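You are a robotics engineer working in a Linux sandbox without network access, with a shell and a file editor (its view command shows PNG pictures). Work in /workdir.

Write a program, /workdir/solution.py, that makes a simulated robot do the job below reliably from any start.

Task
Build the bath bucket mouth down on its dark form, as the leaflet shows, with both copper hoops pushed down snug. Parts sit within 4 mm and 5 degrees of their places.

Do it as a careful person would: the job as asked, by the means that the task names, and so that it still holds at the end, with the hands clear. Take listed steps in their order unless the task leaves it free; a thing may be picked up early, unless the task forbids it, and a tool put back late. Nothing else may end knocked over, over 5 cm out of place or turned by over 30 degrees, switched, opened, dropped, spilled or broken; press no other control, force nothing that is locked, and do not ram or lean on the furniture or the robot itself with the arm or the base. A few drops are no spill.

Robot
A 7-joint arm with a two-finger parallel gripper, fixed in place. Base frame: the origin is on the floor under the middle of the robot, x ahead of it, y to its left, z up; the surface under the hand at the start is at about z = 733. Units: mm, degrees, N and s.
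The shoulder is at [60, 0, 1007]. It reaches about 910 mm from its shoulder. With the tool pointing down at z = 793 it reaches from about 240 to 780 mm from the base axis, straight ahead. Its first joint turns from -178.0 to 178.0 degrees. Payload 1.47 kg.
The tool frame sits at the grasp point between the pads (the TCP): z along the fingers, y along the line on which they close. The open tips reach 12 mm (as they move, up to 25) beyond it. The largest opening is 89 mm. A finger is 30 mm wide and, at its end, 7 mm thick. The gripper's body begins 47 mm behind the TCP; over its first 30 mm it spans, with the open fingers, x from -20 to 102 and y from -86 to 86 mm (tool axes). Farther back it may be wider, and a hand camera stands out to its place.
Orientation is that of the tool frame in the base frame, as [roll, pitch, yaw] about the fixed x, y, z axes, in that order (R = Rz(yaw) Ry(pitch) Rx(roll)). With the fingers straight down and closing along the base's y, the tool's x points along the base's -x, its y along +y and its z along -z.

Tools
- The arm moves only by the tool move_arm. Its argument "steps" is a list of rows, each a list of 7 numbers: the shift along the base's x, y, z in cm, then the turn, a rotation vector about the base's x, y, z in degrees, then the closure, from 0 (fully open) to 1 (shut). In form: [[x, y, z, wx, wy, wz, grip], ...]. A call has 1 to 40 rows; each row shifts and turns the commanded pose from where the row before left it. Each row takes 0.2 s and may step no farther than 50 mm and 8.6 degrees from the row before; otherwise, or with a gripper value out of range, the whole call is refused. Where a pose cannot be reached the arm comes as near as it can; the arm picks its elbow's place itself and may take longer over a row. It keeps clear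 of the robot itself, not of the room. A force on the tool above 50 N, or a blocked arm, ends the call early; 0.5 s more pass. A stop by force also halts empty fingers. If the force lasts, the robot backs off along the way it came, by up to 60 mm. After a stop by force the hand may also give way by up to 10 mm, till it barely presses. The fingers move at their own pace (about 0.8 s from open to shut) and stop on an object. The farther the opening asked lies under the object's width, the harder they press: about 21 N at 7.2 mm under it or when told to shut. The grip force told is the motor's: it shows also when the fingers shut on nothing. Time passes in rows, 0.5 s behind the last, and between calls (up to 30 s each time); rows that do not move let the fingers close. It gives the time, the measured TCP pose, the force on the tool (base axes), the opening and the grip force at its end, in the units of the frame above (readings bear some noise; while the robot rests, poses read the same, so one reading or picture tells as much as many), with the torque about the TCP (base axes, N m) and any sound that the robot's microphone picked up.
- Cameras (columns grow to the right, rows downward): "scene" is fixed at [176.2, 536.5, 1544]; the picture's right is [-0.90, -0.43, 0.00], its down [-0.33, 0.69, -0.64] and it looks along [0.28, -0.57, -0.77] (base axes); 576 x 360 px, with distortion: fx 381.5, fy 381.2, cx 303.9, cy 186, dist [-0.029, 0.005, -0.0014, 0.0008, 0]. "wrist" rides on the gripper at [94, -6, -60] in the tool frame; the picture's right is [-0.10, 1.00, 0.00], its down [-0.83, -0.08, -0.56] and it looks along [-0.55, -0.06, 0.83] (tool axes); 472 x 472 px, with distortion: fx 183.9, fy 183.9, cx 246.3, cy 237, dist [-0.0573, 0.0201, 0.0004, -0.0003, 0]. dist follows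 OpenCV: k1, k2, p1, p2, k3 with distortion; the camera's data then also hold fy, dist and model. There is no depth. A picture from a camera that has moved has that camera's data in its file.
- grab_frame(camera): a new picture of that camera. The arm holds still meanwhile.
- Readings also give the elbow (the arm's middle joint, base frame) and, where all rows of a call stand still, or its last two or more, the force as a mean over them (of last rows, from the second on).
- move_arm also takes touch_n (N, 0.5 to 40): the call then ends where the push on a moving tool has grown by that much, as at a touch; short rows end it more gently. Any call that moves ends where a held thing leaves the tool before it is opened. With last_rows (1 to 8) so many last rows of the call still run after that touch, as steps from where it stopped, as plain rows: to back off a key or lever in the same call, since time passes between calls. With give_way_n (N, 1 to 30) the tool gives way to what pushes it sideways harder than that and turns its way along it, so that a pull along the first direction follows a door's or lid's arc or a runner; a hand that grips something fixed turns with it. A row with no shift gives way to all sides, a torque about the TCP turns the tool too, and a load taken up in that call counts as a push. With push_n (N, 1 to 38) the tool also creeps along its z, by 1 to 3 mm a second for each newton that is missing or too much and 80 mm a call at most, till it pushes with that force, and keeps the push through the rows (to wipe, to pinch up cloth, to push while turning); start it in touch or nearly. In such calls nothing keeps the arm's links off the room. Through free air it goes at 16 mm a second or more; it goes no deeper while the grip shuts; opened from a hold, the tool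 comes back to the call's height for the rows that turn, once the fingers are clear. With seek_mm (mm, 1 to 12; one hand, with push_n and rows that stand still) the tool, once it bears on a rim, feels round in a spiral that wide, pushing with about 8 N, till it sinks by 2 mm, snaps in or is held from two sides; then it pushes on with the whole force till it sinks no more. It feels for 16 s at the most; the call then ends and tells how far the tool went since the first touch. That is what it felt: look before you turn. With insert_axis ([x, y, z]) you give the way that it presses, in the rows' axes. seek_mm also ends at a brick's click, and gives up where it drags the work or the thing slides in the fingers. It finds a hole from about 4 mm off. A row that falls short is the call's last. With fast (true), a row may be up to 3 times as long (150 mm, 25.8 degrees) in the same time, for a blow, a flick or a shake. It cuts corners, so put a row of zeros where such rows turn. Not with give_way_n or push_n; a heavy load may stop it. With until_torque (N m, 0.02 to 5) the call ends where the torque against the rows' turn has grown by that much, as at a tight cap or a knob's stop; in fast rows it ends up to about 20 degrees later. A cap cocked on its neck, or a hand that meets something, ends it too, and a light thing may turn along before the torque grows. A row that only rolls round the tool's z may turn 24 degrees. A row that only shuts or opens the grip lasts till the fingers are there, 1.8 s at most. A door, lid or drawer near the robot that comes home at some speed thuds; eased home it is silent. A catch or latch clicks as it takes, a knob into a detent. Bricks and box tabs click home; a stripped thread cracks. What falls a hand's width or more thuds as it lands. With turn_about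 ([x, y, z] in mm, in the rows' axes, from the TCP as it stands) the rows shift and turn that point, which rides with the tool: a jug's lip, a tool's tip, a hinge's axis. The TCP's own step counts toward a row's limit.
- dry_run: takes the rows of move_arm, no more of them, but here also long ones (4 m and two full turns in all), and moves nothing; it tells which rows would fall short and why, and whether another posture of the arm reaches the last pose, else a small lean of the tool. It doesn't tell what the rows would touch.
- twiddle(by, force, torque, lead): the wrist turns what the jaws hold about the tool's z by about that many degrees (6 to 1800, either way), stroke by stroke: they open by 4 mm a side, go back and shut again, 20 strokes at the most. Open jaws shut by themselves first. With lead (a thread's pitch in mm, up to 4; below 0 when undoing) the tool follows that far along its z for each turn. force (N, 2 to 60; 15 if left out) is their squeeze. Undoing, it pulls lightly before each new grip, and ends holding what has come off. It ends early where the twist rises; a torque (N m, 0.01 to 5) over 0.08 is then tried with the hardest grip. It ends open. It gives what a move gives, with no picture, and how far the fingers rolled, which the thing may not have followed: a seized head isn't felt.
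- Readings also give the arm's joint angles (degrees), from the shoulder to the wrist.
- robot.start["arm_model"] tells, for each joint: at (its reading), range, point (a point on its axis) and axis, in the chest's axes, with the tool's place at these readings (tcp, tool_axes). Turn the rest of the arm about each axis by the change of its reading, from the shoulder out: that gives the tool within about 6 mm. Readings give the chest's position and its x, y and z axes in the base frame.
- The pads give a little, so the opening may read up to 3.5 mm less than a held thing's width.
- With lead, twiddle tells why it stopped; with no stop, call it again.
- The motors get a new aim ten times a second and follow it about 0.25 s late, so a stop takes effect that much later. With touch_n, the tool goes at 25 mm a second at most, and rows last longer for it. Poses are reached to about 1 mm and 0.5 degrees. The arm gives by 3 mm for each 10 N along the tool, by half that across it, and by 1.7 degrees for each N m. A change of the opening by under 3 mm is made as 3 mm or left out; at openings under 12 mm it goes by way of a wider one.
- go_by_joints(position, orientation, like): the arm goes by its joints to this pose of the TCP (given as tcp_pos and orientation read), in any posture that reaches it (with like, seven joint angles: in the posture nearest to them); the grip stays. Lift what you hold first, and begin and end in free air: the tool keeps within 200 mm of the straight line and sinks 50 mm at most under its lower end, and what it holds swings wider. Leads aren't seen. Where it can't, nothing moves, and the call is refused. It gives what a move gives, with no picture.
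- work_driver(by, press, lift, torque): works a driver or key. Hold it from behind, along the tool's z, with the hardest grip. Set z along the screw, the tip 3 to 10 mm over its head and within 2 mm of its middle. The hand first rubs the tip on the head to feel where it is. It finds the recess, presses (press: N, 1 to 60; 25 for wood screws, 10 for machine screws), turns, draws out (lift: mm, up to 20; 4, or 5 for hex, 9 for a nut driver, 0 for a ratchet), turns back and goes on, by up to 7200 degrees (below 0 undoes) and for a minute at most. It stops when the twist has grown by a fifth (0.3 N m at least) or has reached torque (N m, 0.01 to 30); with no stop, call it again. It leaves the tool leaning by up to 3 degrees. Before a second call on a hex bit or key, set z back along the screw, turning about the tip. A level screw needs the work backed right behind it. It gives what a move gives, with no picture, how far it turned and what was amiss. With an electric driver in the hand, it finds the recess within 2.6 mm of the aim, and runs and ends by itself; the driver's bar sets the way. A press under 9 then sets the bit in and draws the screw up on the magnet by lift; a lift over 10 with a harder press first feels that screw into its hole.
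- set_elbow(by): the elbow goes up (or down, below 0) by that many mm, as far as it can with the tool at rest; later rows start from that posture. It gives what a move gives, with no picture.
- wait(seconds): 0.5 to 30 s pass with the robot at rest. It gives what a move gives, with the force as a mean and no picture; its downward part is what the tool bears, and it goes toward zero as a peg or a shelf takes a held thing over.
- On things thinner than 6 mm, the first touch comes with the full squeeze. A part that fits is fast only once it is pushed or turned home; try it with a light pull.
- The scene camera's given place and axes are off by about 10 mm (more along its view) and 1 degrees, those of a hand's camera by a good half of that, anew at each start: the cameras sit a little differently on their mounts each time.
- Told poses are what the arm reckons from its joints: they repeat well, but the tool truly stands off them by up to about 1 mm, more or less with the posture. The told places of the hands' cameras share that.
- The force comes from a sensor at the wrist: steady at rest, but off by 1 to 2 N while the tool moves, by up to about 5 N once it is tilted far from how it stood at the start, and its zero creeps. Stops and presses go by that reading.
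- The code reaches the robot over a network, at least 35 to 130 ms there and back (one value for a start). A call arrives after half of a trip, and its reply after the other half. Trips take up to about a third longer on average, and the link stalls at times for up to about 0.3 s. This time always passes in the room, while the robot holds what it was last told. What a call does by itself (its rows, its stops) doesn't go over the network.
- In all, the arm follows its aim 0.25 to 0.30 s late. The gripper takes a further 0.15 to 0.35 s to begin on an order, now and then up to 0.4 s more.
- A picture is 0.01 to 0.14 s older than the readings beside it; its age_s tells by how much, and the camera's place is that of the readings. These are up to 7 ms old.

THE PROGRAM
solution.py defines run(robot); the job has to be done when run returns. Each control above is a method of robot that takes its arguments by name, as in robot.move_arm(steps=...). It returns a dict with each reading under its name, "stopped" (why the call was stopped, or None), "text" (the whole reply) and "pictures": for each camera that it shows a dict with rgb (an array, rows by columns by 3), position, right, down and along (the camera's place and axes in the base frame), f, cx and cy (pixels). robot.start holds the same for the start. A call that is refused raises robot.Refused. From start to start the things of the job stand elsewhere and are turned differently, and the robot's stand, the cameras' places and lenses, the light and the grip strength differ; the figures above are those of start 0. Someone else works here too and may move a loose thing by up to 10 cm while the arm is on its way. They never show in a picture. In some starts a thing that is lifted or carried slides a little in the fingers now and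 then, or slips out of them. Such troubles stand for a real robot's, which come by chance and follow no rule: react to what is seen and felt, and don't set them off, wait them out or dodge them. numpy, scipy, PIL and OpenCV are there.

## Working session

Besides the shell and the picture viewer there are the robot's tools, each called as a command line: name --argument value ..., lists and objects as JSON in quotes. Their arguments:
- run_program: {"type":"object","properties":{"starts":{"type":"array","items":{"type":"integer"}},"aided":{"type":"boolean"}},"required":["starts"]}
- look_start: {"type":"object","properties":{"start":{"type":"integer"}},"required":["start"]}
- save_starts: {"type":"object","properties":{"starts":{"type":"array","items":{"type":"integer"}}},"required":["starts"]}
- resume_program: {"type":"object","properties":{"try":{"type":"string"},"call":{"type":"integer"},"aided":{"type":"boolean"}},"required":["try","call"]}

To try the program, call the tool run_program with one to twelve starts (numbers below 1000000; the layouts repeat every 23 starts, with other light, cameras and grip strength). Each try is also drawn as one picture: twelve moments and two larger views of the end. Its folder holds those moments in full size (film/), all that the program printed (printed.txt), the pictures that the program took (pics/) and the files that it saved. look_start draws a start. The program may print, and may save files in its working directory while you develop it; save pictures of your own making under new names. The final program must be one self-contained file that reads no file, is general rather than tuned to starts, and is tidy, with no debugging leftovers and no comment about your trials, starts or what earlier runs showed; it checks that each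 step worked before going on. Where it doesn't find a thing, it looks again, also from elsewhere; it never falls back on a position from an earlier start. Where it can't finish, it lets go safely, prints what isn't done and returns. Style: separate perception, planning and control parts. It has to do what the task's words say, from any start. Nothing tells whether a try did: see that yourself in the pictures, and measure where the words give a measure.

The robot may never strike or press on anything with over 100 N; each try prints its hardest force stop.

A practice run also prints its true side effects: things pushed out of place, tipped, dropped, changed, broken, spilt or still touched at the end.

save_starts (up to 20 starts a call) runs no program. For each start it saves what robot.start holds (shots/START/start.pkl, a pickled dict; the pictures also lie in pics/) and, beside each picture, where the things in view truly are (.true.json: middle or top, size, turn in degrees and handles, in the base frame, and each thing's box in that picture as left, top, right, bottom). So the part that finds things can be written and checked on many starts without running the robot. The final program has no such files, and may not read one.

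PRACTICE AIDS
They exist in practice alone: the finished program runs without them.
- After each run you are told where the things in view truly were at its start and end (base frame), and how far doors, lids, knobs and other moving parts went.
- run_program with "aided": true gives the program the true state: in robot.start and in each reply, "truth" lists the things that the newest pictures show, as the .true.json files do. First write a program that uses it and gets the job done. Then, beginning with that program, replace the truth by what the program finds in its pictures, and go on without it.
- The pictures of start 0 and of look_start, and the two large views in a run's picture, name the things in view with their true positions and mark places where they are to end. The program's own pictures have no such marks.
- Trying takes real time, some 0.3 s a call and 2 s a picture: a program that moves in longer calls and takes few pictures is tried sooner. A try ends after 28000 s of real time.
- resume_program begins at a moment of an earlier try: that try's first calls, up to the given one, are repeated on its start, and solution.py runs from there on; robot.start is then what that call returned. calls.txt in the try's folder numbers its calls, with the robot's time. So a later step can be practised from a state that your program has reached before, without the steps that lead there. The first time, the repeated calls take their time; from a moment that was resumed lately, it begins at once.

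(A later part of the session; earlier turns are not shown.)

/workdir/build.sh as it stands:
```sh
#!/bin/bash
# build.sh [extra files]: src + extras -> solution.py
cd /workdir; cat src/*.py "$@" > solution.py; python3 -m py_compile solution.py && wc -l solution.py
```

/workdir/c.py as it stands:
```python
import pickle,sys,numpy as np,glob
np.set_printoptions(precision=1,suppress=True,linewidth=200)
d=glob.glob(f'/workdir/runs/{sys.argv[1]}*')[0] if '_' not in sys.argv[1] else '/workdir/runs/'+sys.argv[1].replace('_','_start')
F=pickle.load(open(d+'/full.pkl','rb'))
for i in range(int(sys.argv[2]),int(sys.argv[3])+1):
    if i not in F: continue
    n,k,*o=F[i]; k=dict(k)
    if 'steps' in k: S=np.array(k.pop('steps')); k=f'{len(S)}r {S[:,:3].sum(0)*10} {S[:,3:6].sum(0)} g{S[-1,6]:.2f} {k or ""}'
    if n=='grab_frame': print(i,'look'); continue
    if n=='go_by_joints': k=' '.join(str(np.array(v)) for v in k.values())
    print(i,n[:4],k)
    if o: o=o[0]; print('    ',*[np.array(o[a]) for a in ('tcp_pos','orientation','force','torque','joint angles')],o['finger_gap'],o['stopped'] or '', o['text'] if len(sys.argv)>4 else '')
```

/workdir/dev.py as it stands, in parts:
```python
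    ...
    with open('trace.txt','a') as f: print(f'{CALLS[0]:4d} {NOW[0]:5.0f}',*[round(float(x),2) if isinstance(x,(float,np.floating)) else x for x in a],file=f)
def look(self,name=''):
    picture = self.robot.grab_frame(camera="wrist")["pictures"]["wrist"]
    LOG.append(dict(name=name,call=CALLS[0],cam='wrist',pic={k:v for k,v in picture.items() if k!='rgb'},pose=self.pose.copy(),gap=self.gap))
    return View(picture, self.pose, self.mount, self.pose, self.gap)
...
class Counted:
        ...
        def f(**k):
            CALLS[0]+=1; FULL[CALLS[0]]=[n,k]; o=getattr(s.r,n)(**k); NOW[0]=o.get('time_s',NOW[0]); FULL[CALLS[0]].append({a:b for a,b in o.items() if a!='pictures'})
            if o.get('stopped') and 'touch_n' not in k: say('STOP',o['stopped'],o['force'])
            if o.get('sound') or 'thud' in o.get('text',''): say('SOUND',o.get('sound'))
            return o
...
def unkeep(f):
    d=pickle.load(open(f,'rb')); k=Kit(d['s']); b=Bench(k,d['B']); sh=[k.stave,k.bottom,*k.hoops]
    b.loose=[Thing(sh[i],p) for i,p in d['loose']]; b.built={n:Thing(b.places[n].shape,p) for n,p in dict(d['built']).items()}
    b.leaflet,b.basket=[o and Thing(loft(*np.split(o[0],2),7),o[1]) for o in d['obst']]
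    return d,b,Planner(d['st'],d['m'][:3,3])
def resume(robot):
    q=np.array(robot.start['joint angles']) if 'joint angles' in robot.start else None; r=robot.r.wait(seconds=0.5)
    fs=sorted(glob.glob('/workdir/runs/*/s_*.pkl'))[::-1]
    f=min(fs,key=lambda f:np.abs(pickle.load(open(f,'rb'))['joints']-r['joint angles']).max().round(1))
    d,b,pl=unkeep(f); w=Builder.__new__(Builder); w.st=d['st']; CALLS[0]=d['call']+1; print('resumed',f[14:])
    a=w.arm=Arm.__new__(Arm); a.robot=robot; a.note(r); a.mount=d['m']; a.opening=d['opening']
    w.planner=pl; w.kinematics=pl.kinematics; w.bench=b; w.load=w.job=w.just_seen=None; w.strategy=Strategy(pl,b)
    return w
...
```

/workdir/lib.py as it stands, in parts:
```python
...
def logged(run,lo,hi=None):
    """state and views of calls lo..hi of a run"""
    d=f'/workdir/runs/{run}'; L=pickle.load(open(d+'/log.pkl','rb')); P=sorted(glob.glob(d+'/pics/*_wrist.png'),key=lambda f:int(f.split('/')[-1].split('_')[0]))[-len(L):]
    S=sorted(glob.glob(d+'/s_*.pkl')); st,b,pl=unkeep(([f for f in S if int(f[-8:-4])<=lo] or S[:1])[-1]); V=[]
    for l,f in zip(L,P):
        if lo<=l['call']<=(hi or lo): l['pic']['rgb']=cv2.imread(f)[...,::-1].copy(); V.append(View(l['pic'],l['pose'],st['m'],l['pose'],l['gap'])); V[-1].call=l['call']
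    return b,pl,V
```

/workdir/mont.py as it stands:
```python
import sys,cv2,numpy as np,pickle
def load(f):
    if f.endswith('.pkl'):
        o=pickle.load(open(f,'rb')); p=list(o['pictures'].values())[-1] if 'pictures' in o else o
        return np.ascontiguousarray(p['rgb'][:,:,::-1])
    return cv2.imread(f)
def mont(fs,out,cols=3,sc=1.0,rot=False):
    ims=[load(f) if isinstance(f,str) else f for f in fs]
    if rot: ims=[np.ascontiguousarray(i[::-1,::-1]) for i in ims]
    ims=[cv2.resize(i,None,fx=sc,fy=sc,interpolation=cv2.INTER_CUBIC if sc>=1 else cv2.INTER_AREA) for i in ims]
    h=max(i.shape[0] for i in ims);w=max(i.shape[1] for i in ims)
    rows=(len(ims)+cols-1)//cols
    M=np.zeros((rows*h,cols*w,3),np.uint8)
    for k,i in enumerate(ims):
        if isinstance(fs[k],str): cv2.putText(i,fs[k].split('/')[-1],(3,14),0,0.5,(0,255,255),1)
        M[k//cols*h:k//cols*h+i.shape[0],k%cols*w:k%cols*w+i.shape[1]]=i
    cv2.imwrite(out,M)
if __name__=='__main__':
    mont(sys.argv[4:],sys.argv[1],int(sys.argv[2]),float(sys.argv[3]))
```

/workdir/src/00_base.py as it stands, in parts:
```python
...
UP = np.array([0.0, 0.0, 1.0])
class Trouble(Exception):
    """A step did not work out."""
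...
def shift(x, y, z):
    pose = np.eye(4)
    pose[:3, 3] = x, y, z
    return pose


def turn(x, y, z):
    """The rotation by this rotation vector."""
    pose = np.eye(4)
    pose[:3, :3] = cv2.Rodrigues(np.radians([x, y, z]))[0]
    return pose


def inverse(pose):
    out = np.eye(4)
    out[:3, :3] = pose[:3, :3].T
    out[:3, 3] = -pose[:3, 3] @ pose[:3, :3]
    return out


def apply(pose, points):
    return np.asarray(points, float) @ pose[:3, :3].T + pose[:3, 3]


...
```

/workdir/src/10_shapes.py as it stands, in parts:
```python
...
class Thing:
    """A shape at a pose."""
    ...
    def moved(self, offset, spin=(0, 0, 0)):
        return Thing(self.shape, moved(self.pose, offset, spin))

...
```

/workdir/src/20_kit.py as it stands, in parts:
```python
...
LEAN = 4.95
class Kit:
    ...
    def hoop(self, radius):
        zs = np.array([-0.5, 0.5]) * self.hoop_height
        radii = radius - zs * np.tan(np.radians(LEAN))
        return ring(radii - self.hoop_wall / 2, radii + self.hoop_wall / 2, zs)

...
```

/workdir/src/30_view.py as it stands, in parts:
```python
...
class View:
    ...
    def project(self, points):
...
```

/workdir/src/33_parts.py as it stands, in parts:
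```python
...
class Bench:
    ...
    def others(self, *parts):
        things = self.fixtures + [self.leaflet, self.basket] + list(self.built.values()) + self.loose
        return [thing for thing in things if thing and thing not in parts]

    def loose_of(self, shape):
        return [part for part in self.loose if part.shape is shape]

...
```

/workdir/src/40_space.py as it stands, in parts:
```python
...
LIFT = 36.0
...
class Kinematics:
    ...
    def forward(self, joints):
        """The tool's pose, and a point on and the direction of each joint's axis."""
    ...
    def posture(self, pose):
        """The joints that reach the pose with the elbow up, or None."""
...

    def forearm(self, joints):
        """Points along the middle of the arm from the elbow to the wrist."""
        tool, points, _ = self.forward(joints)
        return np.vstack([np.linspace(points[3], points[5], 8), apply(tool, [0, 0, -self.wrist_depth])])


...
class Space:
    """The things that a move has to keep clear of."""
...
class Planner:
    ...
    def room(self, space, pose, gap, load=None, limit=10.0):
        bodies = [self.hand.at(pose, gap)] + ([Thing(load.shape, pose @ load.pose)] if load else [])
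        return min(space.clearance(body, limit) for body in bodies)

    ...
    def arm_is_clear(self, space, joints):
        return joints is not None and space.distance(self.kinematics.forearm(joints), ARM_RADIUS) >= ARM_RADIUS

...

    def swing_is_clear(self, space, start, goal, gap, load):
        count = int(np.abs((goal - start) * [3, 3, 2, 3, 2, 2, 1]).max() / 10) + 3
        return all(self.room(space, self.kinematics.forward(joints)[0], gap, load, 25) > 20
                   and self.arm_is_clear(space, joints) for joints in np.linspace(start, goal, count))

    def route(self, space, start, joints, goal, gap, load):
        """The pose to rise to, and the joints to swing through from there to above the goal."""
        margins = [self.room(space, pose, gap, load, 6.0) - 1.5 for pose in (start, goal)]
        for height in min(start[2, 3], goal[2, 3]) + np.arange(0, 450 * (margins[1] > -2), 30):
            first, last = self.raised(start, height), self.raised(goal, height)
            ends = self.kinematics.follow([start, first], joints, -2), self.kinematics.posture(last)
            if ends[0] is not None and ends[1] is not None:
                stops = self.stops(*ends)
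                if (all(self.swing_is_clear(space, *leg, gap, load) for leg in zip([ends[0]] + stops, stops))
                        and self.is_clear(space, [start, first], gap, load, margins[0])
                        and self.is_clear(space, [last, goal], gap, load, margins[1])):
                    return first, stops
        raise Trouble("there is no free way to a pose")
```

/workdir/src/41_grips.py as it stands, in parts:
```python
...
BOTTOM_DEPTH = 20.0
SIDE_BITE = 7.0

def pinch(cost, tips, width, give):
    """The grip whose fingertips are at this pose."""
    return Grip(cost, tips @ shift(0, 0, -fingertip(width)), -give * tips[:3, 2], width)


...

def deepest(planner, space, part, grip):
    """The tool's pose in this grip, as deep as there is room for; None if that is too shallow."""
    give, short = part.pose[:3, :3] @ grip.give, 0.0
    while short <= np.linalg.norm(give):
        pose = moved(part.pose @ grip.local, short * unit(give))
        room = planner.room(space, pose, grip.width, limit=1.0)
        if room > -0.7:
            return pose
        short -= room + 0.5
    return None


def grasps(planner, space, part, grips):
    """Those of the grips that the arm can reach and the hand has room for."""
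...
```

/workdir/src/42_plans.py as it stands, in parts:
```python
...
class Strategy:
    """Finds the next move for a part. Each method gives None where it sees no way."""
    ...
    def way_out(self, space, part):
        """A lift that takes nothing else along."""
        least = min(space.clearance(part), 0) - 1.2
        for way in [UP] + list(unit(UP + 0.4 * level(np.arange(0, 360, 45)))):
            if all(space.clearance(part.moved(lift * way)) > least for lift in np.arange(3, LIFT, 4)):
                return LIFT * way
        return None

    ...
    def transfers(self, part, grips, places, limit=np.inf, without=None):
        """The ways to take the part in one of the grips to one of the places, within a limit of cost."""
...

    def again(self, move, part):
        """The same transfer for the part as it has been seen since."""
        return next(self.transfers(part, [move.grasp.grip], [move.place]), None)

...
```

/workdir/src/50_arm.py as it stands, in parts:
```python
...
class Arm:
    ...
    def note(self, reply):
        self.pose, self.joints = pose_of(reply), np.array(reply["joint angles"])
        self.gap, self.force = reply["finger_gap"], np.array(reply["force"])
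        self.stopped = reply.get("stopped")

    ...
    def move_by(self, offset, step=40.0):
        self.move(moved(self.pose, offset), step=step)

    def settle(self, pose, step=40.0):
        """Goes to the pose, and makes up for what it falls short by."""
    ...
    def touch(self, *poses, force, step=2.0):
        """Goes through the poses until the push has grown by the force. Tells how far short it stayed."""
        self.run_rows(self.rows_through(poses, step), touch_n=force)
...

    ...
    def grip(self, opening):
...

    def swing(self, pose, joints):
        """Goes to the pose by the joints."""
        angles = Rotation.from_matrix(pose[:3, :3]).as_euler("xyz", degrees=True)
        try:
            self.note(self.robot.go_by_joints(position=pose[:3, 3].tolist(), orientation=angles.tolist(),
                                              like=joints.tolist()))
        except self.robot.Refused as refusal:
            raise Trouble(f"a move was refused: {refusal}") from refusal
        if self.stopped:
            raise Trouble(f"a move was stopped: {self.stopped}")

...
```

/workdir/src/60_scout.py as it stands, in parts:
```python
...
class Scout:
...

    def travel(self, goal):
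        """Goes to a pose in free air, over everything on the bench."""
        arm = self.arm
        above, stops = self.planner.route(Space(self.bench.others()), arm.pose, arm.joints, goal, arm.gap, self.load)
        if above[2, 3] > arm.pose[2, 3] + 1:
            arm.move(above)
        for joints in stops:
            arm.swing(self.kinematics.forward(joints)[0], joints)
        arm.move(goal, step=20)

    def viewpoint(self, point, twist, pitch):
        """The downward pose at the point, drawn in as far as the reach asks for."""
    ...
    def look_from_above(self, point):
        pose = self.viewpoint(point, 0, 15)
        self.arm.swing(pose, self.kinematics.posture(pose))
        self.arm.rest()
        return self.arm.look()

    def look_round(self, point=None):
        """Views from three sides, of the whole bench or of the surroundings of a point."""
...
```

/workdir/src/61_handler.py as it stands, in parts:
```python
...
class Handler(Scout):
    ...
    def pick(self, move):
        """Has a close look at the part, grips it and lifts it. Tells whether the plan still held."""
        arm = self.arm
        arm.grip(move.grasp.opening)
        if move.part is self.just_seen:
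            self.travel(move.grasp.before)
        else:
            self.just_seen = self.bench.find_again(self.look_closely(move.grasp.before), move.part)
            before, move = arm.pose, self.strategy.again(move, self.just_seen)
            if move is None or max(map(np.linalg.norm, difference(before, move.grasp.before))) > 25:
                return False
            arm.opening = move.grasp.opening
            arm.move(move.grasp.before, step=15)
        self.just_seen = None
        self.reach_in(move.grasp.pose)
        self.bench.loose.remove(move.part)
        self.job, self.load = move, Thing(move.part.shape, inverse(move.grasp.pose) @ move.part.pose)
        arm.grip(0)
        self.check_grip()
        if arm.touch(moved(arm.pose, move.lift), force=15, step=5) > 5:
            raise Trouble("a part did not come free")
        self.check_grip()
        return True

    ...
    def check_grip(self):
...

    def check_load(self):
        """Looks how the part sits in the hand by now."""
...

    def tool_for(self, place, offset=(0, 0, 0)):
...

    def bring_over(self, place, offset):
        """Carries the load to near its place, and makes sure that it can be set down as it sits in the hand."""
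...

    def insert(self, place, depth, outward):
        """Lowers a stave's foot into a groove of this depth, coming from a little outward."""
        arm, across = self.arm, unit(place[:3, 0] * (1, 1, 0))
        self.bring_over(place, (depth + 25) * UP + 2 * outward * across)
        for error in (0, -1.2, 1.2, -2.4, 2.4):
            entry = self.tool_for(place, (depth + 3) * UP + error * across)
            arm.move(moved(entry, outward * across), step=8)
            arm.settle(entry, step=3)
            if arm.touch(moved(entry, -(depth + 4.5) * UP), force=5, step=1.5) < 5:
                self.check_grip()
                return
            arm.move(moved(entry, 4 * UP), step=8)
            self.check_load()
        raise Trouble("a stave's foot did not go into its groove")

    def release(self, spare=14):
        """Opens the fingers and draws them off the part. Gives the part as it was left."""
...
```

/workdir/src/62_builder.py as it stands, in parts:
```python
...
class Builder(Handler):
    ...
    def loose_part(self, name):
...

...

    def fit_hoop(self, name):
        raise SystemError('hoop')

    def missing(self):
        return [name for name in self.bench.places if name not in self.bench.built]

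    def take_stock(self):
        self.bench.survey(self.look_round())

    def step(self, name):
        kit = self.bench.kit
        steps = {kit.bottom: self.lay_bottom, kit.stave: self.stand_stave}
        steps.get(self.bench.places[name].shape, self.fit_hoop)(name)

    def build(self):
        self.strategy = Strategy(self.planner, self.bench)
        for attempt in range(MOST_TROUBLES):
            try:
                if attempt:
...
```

```bash
cd /workdir && cat > ed.py <<'E'
def sub(f,a,b):
    p=[g for g in __import__('glob').glob(f'/workdir/src/{f}*.py')][0] if f[0].isdigit() else '/workdir/'+f
    s=open(p).read(); assert s.count(a)==1,(f,s.count(a),a[:50]); open(p,'w').write(s.replace(a,b))
def between(f,a,b,new):
    p=[g for g in __import__('glob').glob(f'/workdir/src/{f}*.py')][0] if f[0].isdigit() else '/workdir/'+f
    s=open(p).read(); i=s.index(a); j=s.index(b,i+1) if b else len(s); open(p,'w').write(s[:i]+new+s[j:])
E
python - <<'E'
from ed import *
between('50','    def swing','    def look','''    def swing(self, way, joints):
        """Goes to the joints, or else straight through the poses that they lead along."""
        angles = Rotation.from_matrix(way[-1][:3, :3]).as_euler("xyz", degrees=True)
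        try:
            self.note(self.robot.go_by_joints(position=way[-1][:3, 3].tolist(), orientation=angles.tolist(),
                                              like=joints.tolist()))
        except self.robot.Refused:
            self.move(*way)
        if self.stopped:
            raise Trouble(f"a move was stopped: {self.stopped}")

''')
between('40','    def swing_is_clear','    def route','''    def swing_is_clear(self, space, start, goal, gap, load):
        return all(self.room(space, pose, gap, load, 25) > 20 and self.arm_is_clear(space, joints)
                   for joints, pose in self.kinematics.sweep(start, goal))

''')
sub('40','    def forearm','''    def sweep(self, start, goal):
        """The joints and the tool's poses on the way as all joints turn evenly."""
        count = int(np.abs((goal - start) * [3, 3, 2, 3, 2, 2, 1]).max() / 10) + 3
        return [(joints, self.forward(joints)[0]) for joints in np.linspace(start, goal, count)]

    def forearm''')
sub('60','''            arm.swing(self.kinematics.forward(joints)[0], joints)
''','''            self.swing(joints)
''')
sub('60','''        pose = self.viewpoint(point, 0, 15)
        self.arm.swing(pose, self.kinematics.posture(pose))
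''','''        self.swing(self.kinematics.posture(self.viewpoint(point, 0, 15)))
''')
sub('60','    def travel','''    def swing(self, joints):
        self.arm.swing([pose for _, pose in self.kinematics.sweep(self.arm.joints, joints)], joints)

    def travel''')
sub('61','force=15, step=5) > 5','force=35, step=5) > 10')
between('61','        for error in (0, -1.2','        raise Trouble("a stave\'s foot','''        for error in (0, 0, -1.2, 1.2, -2.4, 2.4):
            entry = moved(place, (depth + 4) * UP + error * across)
            if arm.touch(self.tool_for(entry, outward * across), self.tool_for(entry), force=4, step=4) < 2.5:
                self.check_load()
                arm.settle(self.tool_for(entry), step=3)
                if arm.touch(self.tool_for(entry, -(depth + 5) * UP), force=5, step=1.5) < 6:
                    self.check_grip()
                    return
            arm.move_by(10 * UP + outward * across, step=8)
            self.check_load()
''')
sub('41','def deepest','''def hoop_grips(kit, hoop):
    """Grips on the wall of a hoop, all the way round."""
    top = shift(kit.hoop_radii[kit.hoops.index(hoop.shape)], 0, 0) @ turn(0, -LEAN, 0) @ shift(-0.6, 0, kit.hoop_height / 2)
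    for spin, flip in itertools.product(range(0, 360, 30), (90, -90)):
        tips = turn(0, 0, spin) @ top @ shift(0, 0, -HOOP_DEPTH) @ turn(180, 0, 0) @ turn(0, 0, flip)
        yield pinch(0, tips, kit.hoop_wall + 1.2, 2)


def deepest''')
sub('41','SIDE_BITE = 7.0','HOOP_DEPTH = 10.0\nSIDE_BITE = 7.0')
sub('42','    def again','''    def for_hoop(self, hoop):
        """Takes a hoop by its wall and lowers it round the bucket until the inner finger is just over the rim."""
        kit, board = self.kit, self.bench.board
        over = board @ shift(0, 0, kit.rim + HOOP_DEPTH + 3 - kit.hoop_height / 2)
        places = [over @ turn(0, 0, spin) for spin in range(0, 360, 30)]
        return next(self.transfers(hoop, hoop_grips(kit, hoop), places), None)

    def again''')
between('62','    def fit_hoop','    def missing','''    def fit_hoop(self, name):
        arm = self.arm
        move = self.strategy.for_hoop(self.loose_part(name))
        if move is None:
            raise Trouble(f"there is no way to grip {name}")
        if not self.pick(move):
            return
        self.bring_over(move.place, 45 * UP)
        for height in (25, 12):
            arm.settle(self.tool_for(move.place, height * UP), step=8)
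            self.check_load()
        arm.settle(self.tool_for(move.place, 8 * UP), step=8)
        arm.touch(self.tool_for(move.place), force=4)
        self.release()
        self.look_round(move.place[:3, 3])
        self.bench.built[name] = self.bench.places[name]

''')
E
./build.sh dev.py
```

```text
1950 solution.py
```

run_program --starts '[1,2,19,5]'

```text
start 1: the program ran to its end; ended at 926 s after 615 calls; force stops 0; side effects: none; picture: runs/027_start1/film.png
truly, at the start (base frame, mm): bucket bottom middle [470.0, 262.0, 809.0], turned 175.0 degrees; bucket stave middle [623.0, 146.0, 781.0], turned 85.0 degrees; bucket stave middle [616.0, 185.0, 781.0], turned 85.0 degrees; bucket stave middle [729.0, 289.0, 728.0], turned 65.0 degrees; bucket stave middle [634.0, 261.0, 781.0], turned 85.0 degrees; bucket stave middle [538.0, 335.0, 750.0], turned 16.0 degrees; bucket stave middle [610.0, 401.0, 732.0], turned -123.0 degrees; bucket stave middle [593.0, -179.0, 781.0], turned -95.0 degrees; bucket stave middle [589.0, -218.0, 781.0], turned -95.0 degrees; bucket stave middle [471.0, -176.0, 736.0], turned -158.0 degrees; bucket stave middle [582.0, -294.0, 781.0], turned -95.0 degrees; bucket stave middle [578.0, -333.0, 781.0], turned -95.0 degrees; bucket stave middle [575.0, -371.0, 781.0], turned -95.0 degrees; large copper hoop middle [448.0, 287.0, 739.0], turned -31.0 degrees; small copper hoop middle [424.0, -312.0, 739.0], turned -115.0 degrees; bucket form middle [503.0, -7.0, 774.0], turned -95.0 degrees
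truly, at the end (base frame, mm): bucket bottom middle [503.0, -8.0, 821.0], turned 25.0 degrees; bucket stave middle [452.0, -77.0, 793.0], turned -125.0 degrees; bucket stave middle [424.0, -43.0, 793.0], turned -155.0 degrees; bucket stave middle [729.0, 289.0, 728.0], turned 65.0 degrees; bucket stave middle [582.0, 28.0, 793.0], turned 24.0 degrees; bucket stave middle [553.0, 64.0, 793.0], turned 55.0 degrees; bucket stave middle [466.0, 73.0, 793.0], turned 115.0 degrees; bucket stave middle [589.0, -15.0, 793.0], turned -6.0 degrees; bucket stave middle [574.0, -57.0, 793.0], turned -35.0 degrees; bucket stave middle [512.0, 80.0, 793.0], turned 85.0 degrees; bucket stave middle [416.0, 1.0, 793.0], turned 175.0 degrees; bucket stave middle [494.0, -93.0, 793.0], turned -95.0 degrees; large copper hoop middle [448.0, 287.0, 739.0], turned -31.0 degrees; small copper hoop middle [424.0, -312.0, 739.0], turned -115.0 degrees; bucket form middle [503.0, -7.0, 774.0], turned -95.0 degrees; bucket work board middle [484.0, -5.0, 741.0], turned -95.0 degrees
Trouble: no stave that can be gripped is in sight
Trouble: no stave that can be gripped is in sight
Trouble: no stave that can be gripped is in sight
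Trouble: no stave that can be gripped is in sight
missing 3

start 2: the program ran to its end; ended at 1128 s after 742 calls; force stops 0; side effects: none; picture: runs/027_start2/film.png
truly, at the start (base frame, mm): bucket bottom middle [401.0, 212.0, 807.0], turned -176.0 degrees; bucket stave middle [648.0, 263.0, 726.0], turned 149.0 degrees; bucket stave middle [569.0, 162.0, 780.0], turned 94.0 degrees; bucket stave middle [566.0, 200.0, 780.0], turned 94.0 degrees; bucket stave middle [563.0, 239.0, 780.0], turned 94.0 degrees; bucket stave middle [560.0, 277.0, 780.0], turned 94.0 degrees; bucket stave middle [513.0, 342.0, 745.0], turned 150.0 degrees; bucket stave middle [466.0, -241.0, 734.0], turned 65.0 degrees; bucket stave middle [370.0, -234.0, 734.0], turned -66.0 degrees; bucket stave middle [604.0, -281.0, 780.0], turned -86.0 degrees; bucket stave middle [607.0, -319.0, 780.0], turned -86.0 degrees; bucket stave middle [610.0, -358.0, 780.0], turned -86.0 degrees; bucket stave middle [613.0, -396.0, 780.0], turned -86.0 degrees; large copper hoop middle [401.0, 212.0, 737.0], turned 94.0 degrees; small copper hoop middle [406.0, -403.0, 737.0], turned 136.0 degrees; bucket form middle [479.0, -48.0, 772.0], turned -86.0 degrees
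truly, at the end (base frame, mm): bucket bottom middle [478.0, -48.0, 820.0], turned -25.0 degrees; bucket stave middle [401.0, -10.0, 791.0], turned 155.0 degrees; bucket stave middle [552.0, 1.0, 791.0], turned 34.0 degrees; bucket stave middle [558.0, -86.0, 791.0], turned -26.0 degrees; bucket stave middle [485.0, -135.0, 791.0], turned -86.0 degrees; bucket stave middle [407.0, -97.0, 791.0], turned -145.0 degrees; bucket stave middle [518.0, 30.0, 791.0], turned 64.0 degrees; bucket stave middle [431.0, 25.0, 791.0], turned 125.0 degrees; bucket stave middle [474.0, 39.0, 791.0], turned 95.0 degrees; bucket stave middle [567.0, -41.0, 791.0], turned 4.0 degrees; bucket stave middle [441.0, -126.0, 791.0], turned -116.0 degrees; bucket stave middle [392.0, -55.0, 791.0], turned -175.0 degrees; bucket stave middle [528.0, -121.0, 791.0], turned -56.0 degrees; large copper hoop middle [401.0, 212.0, 737.0], turned 94.0 degrees; small copper hoop middle [406.0, -403.0, 737.0], turned 136.0 degrees; bucket form middle [479.0, -48.0, 772.0], turned -86.0 degrees
Trouble: the part in the hand is not seen where it should be
Trouble: the part has slid too far in the fingers
Trouble: there is no way to grip the large hoop
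Trouble: there is no way to grip the large hoop
missing 2

start 19: the program ran to its end; ended at 447 s after 284 calls; force stops 0; side effects: none; picture: runs/027_start19/film.png
truly, at the start (base frame, mm): bucket bottom middle [397.0, 189.0, 821.0], turned -175.0 degrees; bucket stave middle [565.0, 117.0, 793.0], turned 94.0 degrees; bucket stave middle [571.0, 158.0, 793.0], turned 94.0 degrees; bucket stave middle [568.0, 198.0, 793.0], turned 94.0 degrees; bucket stave middle [585.0, 264.0, 794.0], turned 94.0 degrees; bucket stave middle [657.0, 240.0, 737.0], turned -47.0 degrees; bucket stave middle [520.0, 321.0, 793.0], turned 150.0 degrees; bucket stave middle [415.0, -210.0, 746.0], turned 132.0 degrees; bucket stave middle [602.0, -260.0, 793.0], turned -86.0 degrees; bucket stave middle [605.0, -300.0, 793.0], turned -86.0 degrees; bucket stave middle [608.0, -339.0, 793.0], turned -86.0 degrees; bucket stave middle [611.0, -379.0, 793.0], turned -86.0 degrees; bucket stave middle [614.0, -419.0, 793.0], turned -86.0 degrees; large copper hoop middle [378.0, 254.0, 749.0], turned -88.0 degrees; small copper hoop middle [446.0, -372.0, 749.0], turned -163.0 degrees; bucket form middle [477.0, -59.0, 785.0], turned -86.0 degrees
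truly, at the end (base frame, mm): bucket bottom middle [472.0, -56.0, 835.0], turned -25.0 degrees; bucket stave middle [558.0, 119.0, 793.0], turned 95.0 degrees; bucket stave middle [564.0, 162.0, 793.0], turned 95.0 degrees; bucket stave middle [561.0, 200.0, 793.0], turned 95.0 degrees; bucket stave middle [573.0, 267.0, 797.0], turned 94.0 degrees; bucket stave middle [657.0, 240.0, 737.0], turned -47.0 degrees; bucket stave middle [509.0, 323.0, 793.0], turned 151.0 degrees; bucket stave middle [412.0, -209.0, 746.0], turned 133.0 degrees; bucket stave middle [599.0, -257.0, 793.0], turned -85.0 degrees; bucket stave middle [603.0, -296.0, 793.0], turned -85.0 degrees; bucket stave middle [606.0, -336.0, 793.0], turned -85.0 degrees; bucket stave middle [610.0, -376.0, 793.0], turned -85.0 degrees; bucket stave middle [613.0, -416.0, 793.0], turned -85.0 degrees; large copper hoop middle [370.0, 255.0, 749.0], turned -88.0 degrees; small copper hoop middle [445.0, -371.0, 749.0], turned -162.0 degrees; blue pyjama top middle [691.0, 516.0, 768.0], its own corners (two of the hem, then the upper outer ends) [[701.0, 438.0, 737.0], [688.0, 509.0, 737.0], [785.0, 573.0, 737.0], [618.0, 456.0, 737.0]], the middle of its top edge [708.0, 602.0, 741.0], 21% lying open
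Trouble: the part is not between the fingers
Trouble: the part is not between the fingers
Trouble: the part is not between the fingers
Trouble: the part is not between the fingers
missing 14

start 5: the program ran to its end; ended at 1056 s after 695 calls; force stops 0; side effects: oke board is still touched; picture: runs/027_start5/film.png
truly, at the start (base frame, mm): bucket bottom middle [161.0, 503.0, 822.0], turned -136.0 degrees; bucket stave middle [361.0, 585.0, 796.0], turned 53.0 degrees; bucket stave middle [308.0, 595.0, 796.0], turned 136.0 degrees; bucket stave middle [281.0, 621.0, 796.0], turned 136.0 degrees; bucket stave middle [288.0, 722.0, 743.0], turned -3.0 degrees; bucket stave middle [226.0, 673.0, 796.0], turned 136.0 degrees; bucket stave middle [167.0, 700.0, 768.0], turned 136.0 degrees; bucket stave middle [510.0, 283.0, 751.0], turned -129.0 degrees; bucket stave middle [594.0, 321.0, 796.0], turned -44.0 degrees; bucket stave middle [621.0, 295.0, 796.0], turned -44.0 degrees; bucket stave middle [648.0, 269.0, 796.0], turned -44.0 degrees; bucket stave middle [676.0, 243.0, 796.0], turned -44.0 degrees; bucket stave middle [704.0, 216.0, 796.0], turned -44.0 degrees; large copper hoop middle [161.0, 503.0, 754.0], turned 134.0 degrees; small copper hoop middle [566.0, 127.0, 754.0], turned 32.0 degrees; bucket form middle [379.0, 383.0, 788.0], turned -44.0 degrees
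truly, at the end (base frame, mm): bucket bottom middle [379.0, 383.0, 835.0], turned -104.0 degrees; bucket stave middle [320.0, 322.0, 807.0], turned -134.0 degrees; bucket stave middle [354.0, 465.0, 807.0], turned 106.0 degrees; bucket stave middle [461.0, 407.0, 807.0], turned 16.0 degrees; bucket stave middle [276.0, 625.0, 770.0], turned -17.0 degrees; bucket stave middle [358.0, 301.0, 807.0], turned -104.0 degrees; bucket stave middle [318.0, 442.0, 807.0], turned 136.0 degrees; bucket stave middle [297.0, 403.0, 807.0], turned 166.0 degrees; bucket stave middle [399.0, 466.0, 807.0], turned 76.0 degrees; bucket stave middle [441.0, 324.0, 807.0], turned -44.0 degrees; bucket stave middle [403.0, 301.0, 807.0], turned -74.0 degrees; bucket stave middle [438.0, 445.0, 807.0], turned 46.0 degrees; bucket stave middle [462.0, 363.0, 807.0], turned -14.0 degrees; large copper hoop middle [161.0, 503.0, 754.0], turned 134.0 degrees; small copper hoop middle [566.0, 127.0, 754.0], turned 32.0 degrees; bucket form middle [379.0, 383.0, 788.0], turned -44.0 degrees
Trouble: the fingers hold something other than was meant
Trouble: the fingers hold something other than was meant
Trouble: the fingers hold something other than was meant
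Trouble: the fingers hold something other than was meant
missing 3
```

```bash
cd /workdir && sed -n '7,16p' runs/027_start19/trace.txt | cut -c1-130; echo; grep -A200 'STEP stave 10' runs/027_start2/trace.txt | grep -v 'touch [83]' | cut -c1-130 | head -90
```

```text
  73   129   load 0.62 [-0.2 -0.2  0. ] [-0.1 -0.1 -0. ]
 102   164   confirm 0.83 [-0.4  1.4  0.1] [ 0.1  0.1 -0.2]
 102   164 STEP stave 1
 102   164  pick [132 314  53] h-129 x0.0 z1.0 c0 -> [-90   0  64] h-0 x0.1 z1.0
 108   173   seen 0.72 [-0.1 -0.4 -0. ] [ 0.2 -0.   0.1] [132 314  53] h-84 x0.0 z1.0
 113   181   touch 35 2.95 [-0.1 -0.2  0.3] stopped in row 8: the held thi
 113   181 TROUBLE the part is not between the fingers
 159   230 survey 1 ['[ -54 -309    8] h-92 x-0.0 z1.0', '[-77 319   9] h9 x-0.0 z1.0', '[ 70 376  52] h-36 x0.1 z1.0', '[ 99 169 
 159   230 STEP stave 1
 159   230  pick [129 315  54] h-175 x0.0 z1.0 c0 -> [-90   0  64] h-0 x0.1 z1.0

 343   521 STEP stave 10
 343   521  pick [-124 -177    5] h84 x-1.0 z0.0 c8 -> [ 106 -360   51] h90 x0.0 z1.0
 350   531   seen 0.84 [-0.1  0.1 -0.2] [ 0. -0. -0.] [-124 -177    6] h84 x-1.0 z0.0
 355   540  picked True 45.5 46.28 [-0.1 -0.2 -0.5]
 360   550   load 0.4 [ 0.   0.  -0.9] [-0.1  0.5  0.1]
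 362   552   load 0.42 [ 0.2 -0.  -0.6] [-0.1  0.1  0.1]
 367   562 STEP stave 10
 367   562  pick [ 106 -361   50] h90 x0.0 z1.0 c0 -> [ 0 87 62] h-90 x0.1 z1.0
 374   570   seen 0.7 [-2.5 -1.2  1.1] [ 0.2 -4.1  1.5] [ 105 -358   51] h93 x0.1 z1.0
 379   579  picked True 10.7 10.45 [-0.2 -0.1 -0.2]
 383   586   load 0.76 [ 0.  -0.9 -0.4] [ 0.5 -0.1 -0.1]
 385   588   load 0.52 [ 0.1  0.1 -0.1] [ 0. -0.  0.]
 388   593   touch 5 1.46 [-0.5 -0.1  3.6] 
 391   596   confirm 0.8 [-0.5 -0.2 -0.2] [0.1 0.2 0. ]
 391   596 STEP stave 11
 391   596  pick [ -28 -191    5] h-93 x-1.0 z-0.0 c3 -> [ 106 -246   30] h90 x-1.0 z0.0
 398   606   seen 0.69 [-0.5 -0.4 -1.4] [ 0.1 -0.9 -0.8] [ -29 -190    6] h-94 x-1.0 z0.0
 403   615  picked True 48.1 47.71 [ 0.   0.  -0.2]
 406   620   load 0.76 [1.3 0.1 1.3] [-0.2  0.7 -0.1]
 410   626 STEP stave 11
 410   626  pick [ 106 -246   26] h90 x-1.0 z-0.0 c8 -> [ 106 -360   51] h90 x0.0 z1.0
 416   632   seen 0.76 [1.1 1.  0.3] [-0.2  0.4 -1.3] [ 105 -246   25] h90 x-1.0 z-0.0
 421   642  picked True 46.4 46.28 [ 0.  -0.1 -0.5]
 426   651   load 0.5 [ 3.2 -0.  -3.4] [ -0.  -13.5   0.1]
 428   653   load 0.38 [3.9 0.  0.6] [ -0.  -12.6  -0. ]
 431   658   touch 5 12.81 [-0.1 -0.8  0.6] stopped in row 11: the force o
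 433   660   load 0.32 [-0.4 -0.   0.5] [-0.  -4.1  0. ]
 433   660 TROUBLE the part in the hand is not seen where it should be
 437   670   touch 5 1.13 [-0.3 -0.3  1.4] 
 485   723 survey 11 ['[-58 266   8] h-96 x0.0 z1.0', '[-100 -348    8] h-129 x0.0 z1.0', '[ 106 -246   24] h92 x-1.0 z0.0', '[192
 485   723 STEP stave 11
 485   723  pick [ 106 -246   24] h92 x-1.0 z0.0 c8 -> [ 106 -360   51] h90 x0.0 z1.0
 491   751   seen 0.8 [-0.2  0.1 -0.4] [ 0.3  0.3 -0.5] [ 106 -246   25] h92 x-1.0 z0.0
 496   760  picked True 45.5 46.28 [ 0.  -0.1 -0.5]
 501   768   load 0.37 [-0.5 -0.  -8.4] [-0.   5.2 -0. ]
 501   768 TROUBLE the part has slid too far in the fingers
 506   781   touch 5 1.39 [-0.1 -1.5  1. ] 
 554   839 survey 11 ['[-58 265   8] h-96 x0.0 z1.0', '[-100 -348    8] h-121 x0.0 z1.0', '[ 105 -248   25] h90 x-1.0 z-0.0', '[19
 554   839 STEP stave 11
 554   839  pick [ 105 -248   25] h90 x-1.0 z-0.0 c8 -> [ 106 -360   51] h90 x0.0 z1.0
 560   868   seen 0.79 [ 0.1  0.  -0.7] [-0.2 -0.4 -0.6] [ 105 -249   25] h90 x-1.0 z-0.0
 565   877  picked True 46.1 46.28 [-0.1 -0.2 -0.2]
 570   886   load 0.51 [ 2.3 -0.   0.5] [ -0.  -13.5   0. ]
 572   888   load 0.45 [-2.  -0.   0.1] [0.  2.3 0. ]
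 575   892   touch 5 21.05 [-0.5 -0.1 -0.1] stopped in row 6: the force on
 577   893   load 0.43 [-4.2 -0.  -4.2] [0.  6.6 0. ]
 579   894   load 0.47 [-1.2  0.   0. ] [0.  1.2 0. ]
 584   903 STEP stave 11
 584   903  pick [ 106 -360   49] h90 x0.0 z1.0 c0 -> [-44  76  62] h-60 x0.1 z1.0
 592   912   seen 0.73 [-2.9 -0.5  1.8] [ 0.1 -6.5  0.2] [ 106 -357   51] h91 x0.1 z1.0
 597   921  picked True 10.4 10.45 [ 0.1 -0.1 -0.2]
 601   929   load 0.77 [-0.  -0.6 -0.1] [-0.1 -0.1 -0. ]
 603   931   load 0.61 [0.  0.1 0. ] [ 0. -0.  0.]
 606   936   touch 5 1.39 [-0.2  0.2  2.6] 
 609   939   confirm 0.8 [ 0.  -0.2 -0.3] [0.1 0.3 0. ]
 609   939 STEP stave 12
 609   939  pick [192 296  -3] h-61 x-1.0 z0.0 c6 -> [ 106 -246   30] h90 x-1.0 z0.0
 616   949   seen 0.73 [-0.   0.7  0.9] [ 0.1 -0.1  0.5] [193 296  -3] h-61 x-1.0 z0.0
 621   958  picked True 46.1 45.83 [0. 0. 0.]
 625   968   load 0.86 [ 0.6 -0.1 -0.4] [-0.5 -0.3  0.1]
 629   973 STEP stave 12
 629   973  pick [ 106 -245   26] h90 x-1.0 z-0.0 c8 -> [ 106 -360   51] h90 x0.0 z1.0
 636   982   seen 0.83 [ 1.3 -0.2 -2.5] [-0.2  0.1  1.8] [ 106 -248   25] h90 x-1.0 z-0.0
 641   992  picked True 46.4 46.28 [ 0.2 -0.3 -0.4]
 646  1000   load 0.51 [-0.1  0.2  0. ] [ 0.  -0.6 -0.2]
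 647  1002   touch 4 1.28 [-0.2 -0.4 -1. ] 
 648  1002   load 0.54 [0.2 0.2 0. ] [ 0.1 -0.2 -0.2]
 651  1008   touch 5 2.65 [-1.4  0.4  2.3] 
 653  1011 STEP stave 12
 653  1011  pick [ 106 -361   53] h81 x0.0 z1.0 c0 -> [-76  44  62] h-30 x0.1 z1.0
 661  1020   seen 0.69 [-3.1  2.6 -1.7] [ 0.4 -3.9  0.1] [ 108 -358   51] h90 x0.1 z1.0
 666  1028  picked True 10.4 10.45 [ 0.1  0.  -0.2]
 670  1037   load 0.77 [-0.2 -0.3  0.4] [ 0.6  0.1 -0. ]
 672  1040   load 0.47 [ 0.   0.1 -0.4] [-0.   0.1  0. ]
 675  1045   touch 5 1.91 [0.  0.  0.8] stopped in row 10: the force o
 678  1048   confirm 0.83 [-0.1 -0.1 -0.1] [-0.   0.3  0. ]
 678  1048 STEP the large hoop
 678  1048 TROUBLE there is no way to grip the large hoop
 724  1099 survey 13 ['[-58 265   8] h-29 x-0.0 z1.0', '[-100 -348    8] h-135 x0.0 z1.0'] 2
 724  1099 STEP the large hoop
 724  1099 TROUBLE there is no way to grip the large hoop
```

```bash
cd /workdir && grep -A200 'STEP stave 12' runs/027_start1/trace.txt | cut -c1-150 | head -16; echo;  grep -A200 'STEP stave 12' runs/027_start5/trace.txt | cut -c1-130 | head -36
```

```text
 461   694 STEP stave 12
 461   694 TROUBLE no stave that can be gripped is in sight
 507   745 survey 12 ['[ -49 -311    9] h-129 x0.0 z1.0', '[-82 288   8] h177 x0.0 z1.0', '[-85 -15  59] h10 x-0.1 z1.0'] 3
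 507   745 STEP stave 12
 507   745 TROUBLE no stave that can be gripped is in sight
 552   816 survey 12 ['[ -49 -311    9] h-109 x0.0 z1.0', '[-82 287   8] h160 x0.0 z1.0', '[-85 -18  60] h18 x-0.1 z1.0'] 3
 552   816 STEP stave 12
 552   816 TROUBLE no stave that can be gripped is in sight
 597   888 survey 12 ['[ -49 -312    9] h-95 x0.0 z1.0', '[-82 288   8] h157 x0.0 z1.0', '[-85 -19  62] h-2 x0.1 z1.0'] 3
 597   888 STEP stave 12
 597   888 TROUBLE no stave that can be gripped is in sight

 408   638 STEP stave 12
 408   638  push [182 301  -2] h105 x-1.0 z0.0 -> [216 333  -2] h162 x-1.0 z0.0 lean 27 g0
 428   666   seen 0.8 [ 0.4 -0.3  0.1] [ 0.   0.  -0.3] [182 301  -3] h105 x-1.0 z0.0
 428   666 STEP stave 12
 428   666  pick [182 301  -3] h105 x-1.0 z0.0 c24 -> [104 241  29] h90 x-1.0 z0.0
 435   684  picked True 46.1 46.66 [ 0.  -0.6  0. ]
 439   688   load 0.71 [ 1.3 -0.7 -0.6] [-0.1  3.   0. ]
 441   691   touch 3 1.02 [-0.3 -0.6  1.1] 
 443   694 STEP stave 12
 443   694  pick [103 241  25] h90 x-1.0 z-0.0 c8 -> [104 352  50] h-90 x0.0 z1.0
 466   724   seen 0.71 [ 1.  -0.   0.6] [ 0.4 -0.3 -1.2] [103 242  24] h90 x-1.0 z0.0
 470   732 TROUBLE the fingers hold something other than was meant
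 519   788 survey 12 ['[-65 241   8] h-164 x0.0 z1.0', '[ -56 -313    8] h-154 x0.0 z1.0', '[103 242  24] h90 x-1.0 z-0.0'] 3
 519   788 STEP stave 12
 519   788  pick [103 242  24] h90 x-1.0 z-0.0 c8 -> [104 352  50] h-90 x0.0 z1.0
 541   831   seen 0.72 [ 0.  -0.3 -0.2] [ 0.3 -0.5 -0.2] [103 242  24] h90 x-1.0 z0.0
 543   835   touch 8 1.32 [ 0.3 -0.7  0.2] 
 545   838 TROUBLE the fingers hold something other than was meant
 594   899 survey 12 ['[-64 241   8] h-160 x0.0 z1.0', '[ -56 -313    9] h-137 x0.0 z1.0', '[103 242  24] h90 x-1.0 z-0.0'] 3
 594   899 STEP stave 12
 594   899  pick [103 242  24] h90 x-1.0 z-0.0 c8 -> [104 352  50] h-90 x0.0 z1.0
 616   942   seen 0.72 [-0.3  0.1 -0.2] [ 0.2 -0.6 -0.4] [103 242  24] h90 x-1.0 z0.0
 620   949 TROUBLE the fingers hold something other than was meant
 669  1004 survey 12 ['[ -56 -313    8] h-172 x0.0 z1.0', '[-65 241   8] h-131 x-0.0 z1.0', '[103 242  24] h90 x-1.0 z-0.0'] 3
 669  1004 STEP stave 12
 669  1004  pick [103 242  24] h90 x-1.0 z-0.0 c8 -> [104 352  50] h-90 x0.0 z1.0
 691  1048   seen 0.72 [-0.1 -0.3 -0.1] [ 0.2 -0.3 -0.3] [103 242  24] h90 x-1.0 z0.0
 695  1056 TROUBLE the fingers hold something other than was meant
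```

```bash
cd /workdir && cat > t4.py <<'E'
from lib import *
d,b,pl=unkeep('runs/027_start2/s_0678.pkl'); S=Strategy(pl,b); K=pl.kinematics; kit=b.kit
h=b.loose_of(kit.hoops[0])[0]; sp=Space(b.others(h)); print(S.way_out(sp,h))
G=list(grasps(pl,sp,h,hoop_grips(kit,h))); print(len(G))
over = b.board @ shift(0, 0, kit.rim + HOOP_DEPTH + 3 - kit.hoop_height / 2)
for g in G[:4]:
    load=Thing(h.shape,inverse(g.pose)@h.pose); pose=over@inverse(load.pose)
    print(pl.room(sp,pose,g.grip.width+16),pl.room(sp,moved(pose,LIFT*UP),g.grip.width,load))
E
python t4.py; head -n2 runs/027_start1/trace.txt; grep ' pick \[' runs/027_start1/trace.txt | cut -c1-80; python c.py 027_5 467 470
```

```text
[ 0.  0. 36.]
22
1.0162111693720135 10.0
1.0162111693720135 10.0
1.0162111693718998 10.0
1.0162111693720135 10.0
  56    71   touch 3 7.95 [-0.2  0.2  0.4] stopped in row 10: the force o
  57    73 survey 0 ['[-58 265  78] h90 x0.5 z0.0', '[ -49 -311    8] h-147 x0.0 z1.0', '[-82 288   8] h-136 x0.0 z1.0', '[  3 343  20] h-173 x1.0 z0.2', '[ -15 -171    5] h2 x-1.0 z-0.0', '[ 95 202  51] h-91 x0.1 z1.0', '[ 68 416   2] h29 x-1.0 z-0.1'] 14
  57    73  pick [-58 265  78] h90 x1.0 z0.0 c0 -> [-12  22  90] h0 x0.0 z1.0
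 102   166  pick [ 106 -279   51] h92 x0.1 z1.0 c0 -> [-87   0  62] h-0 x0.1 z1.
 125   205  pick [ 95 202  51] h-91 x0.1 z1.0 c0 -> [-75 -43  62] h30 x0.1 z1.0
 149   238  pick [105 164  51] h-91 x0.1 z1.0 c0 -> [-43 -75  62] h60 x0.1 z1.0
 173   272  pick [ 106 -317   51] h93 x0.1 z1.0 c0 -> [  0 -87  62] h90 x0.1 z1.
 197   305  pick [ 106 -356   51] h93 x0.1 z1.0 c0 -> [ 43 -75  62] h120 x0.1 z1
 221   338  pick [ 106 -202   51] h93 x0.1 z1.0 c0 -> [ 75 -43  62] h150 x0.1 z1
 245   370  pick [ 106 -163   51] h91 x0.1 z1.0 c0 -> [87  0 62] h180 x0.1 z1.0
 269   400  pick [106 280  51] h-90 x0.1 z1.0 c0 -> [75 43 62] h-150 x0.1 z1.0
 293   432  pick [  3 343  20] h-173 x1.0 z0.2 c8 -> [ 106 -167   51] h90 x0.0 z
 317   470  pick [ 106 -167   51] h95 x0.0 z1.0 c0 -> [43 75 62] h-120 x0.1 z1.0
 324   483  pick [ 107 -163   51] h94 x0.1 z1.0 c0 -> [43 75 62] h-120 x0.1 z1.0
 344   515  pick [ -15 -171    5] h2 x-1.0 z-0.0 c8 -> [ 106 -170   51] h-90 x0.
 368   554  pick [ 106 -170   50] h-79 x0.0 z1.0 c0 -> [ 0 87 62] h-90 x0.1 z1.0
 393   586  pick [ 68 416   2] h29 x-1.0 z-0.1 c0 -> [106 246  30] h90 x-1.0 z0.
 413   622  pick [105 246  25] h90 x-1.0 z0.0 c8 -> [ 106 -170   51] h-90 x0.0 z
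 437   660  pick [ 106 -170   51] h-97 x0.0 z1.0 c0 -> [-43  75  62] h-60 x0.1 z
467 move 2r [-8.6  7.4 -2.6] [ 1.2 -0.6 -0.6] g0.33 
     [255.3 644.6 815.8] [178.7  21.9 135.5] [ 0.2 -0.6  0.4] [0.1 0.  0. ] [ 78.7  67.6   3.4  36.8 -21.8  87.8 -52.2] 60.5  
468 move 8r [  7.6  -7.  -26.6] [ 0.2 -0.  -0. ] g0.33 {'touch_n': 8}
     [262.5 637.8 789.4] [178.4  21.6 135.3] [ 0.1 -0.6  0.5] [0.1 0.  0. ] [ 77.3  64.8   3.7  46.1 -22.4  81.  -50.6] 60.5  
469 move 2r [ 0.4 -0.2 -0.2] [-0.2 -0.   0. ] g0.33 
     [262.4 637.9 788.9] [178.8  21.9 135.5] [ 0.1 -0.6  0.5] [0.1 0.  0. ] [ 77.5  65.9   3.6  44.2 -22.3  82.3 -51. ] 60.5  
470 move 2r [0. 0. 0.] [0. 0. 0.] g1.00 
     [262.6 637.7 788.7] [178.8  21.9 135.5] [1.3 0.4 1.6] [-0.5  0.6 -0.1] [ 77.5  65.9   3.6  44.1 -22.3  82.3 -51.1] 52.8  
```

```bash
cd /workdir && cat > p.py <<'E'
from lib import *
run=sys.argv[1].replace('_','_start'); ims=[]
size=int(os.environ.get('S',472)); sc=float(os.environ.get('Z',1))
for c in sys.argv[2:]:
    b,pl,V=logged(run,int(c)); v=V[0]; x,y=np.clip(v.project(apply(v.carrier,(0,0,40)))-size/2,0,472-size).astype(int)
    im=cv2.resize(v.rgb[y:y+size,x:x+size,::-1],None,fx=sc,fy=sc,interpolation=cv2.INTER_CUBIC); cv2.putText(im,c,(3,14),0,.5,(0,0,255)); ims.append(im)
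n=min(len(ims),int(1500//ims[0].shape[1])); ims+=[0*ims[0]]*(-len(ims)%n)
cv2.imwrite('v/p.png',np.vstack([np.hstack(ims[i:i+n]) for i in range(0,len(ims),n)]))
E
S=240 Z=1.5 python p.py 027_2 360 426 428 433 501 570 577 646
```

```text
(no output)
```

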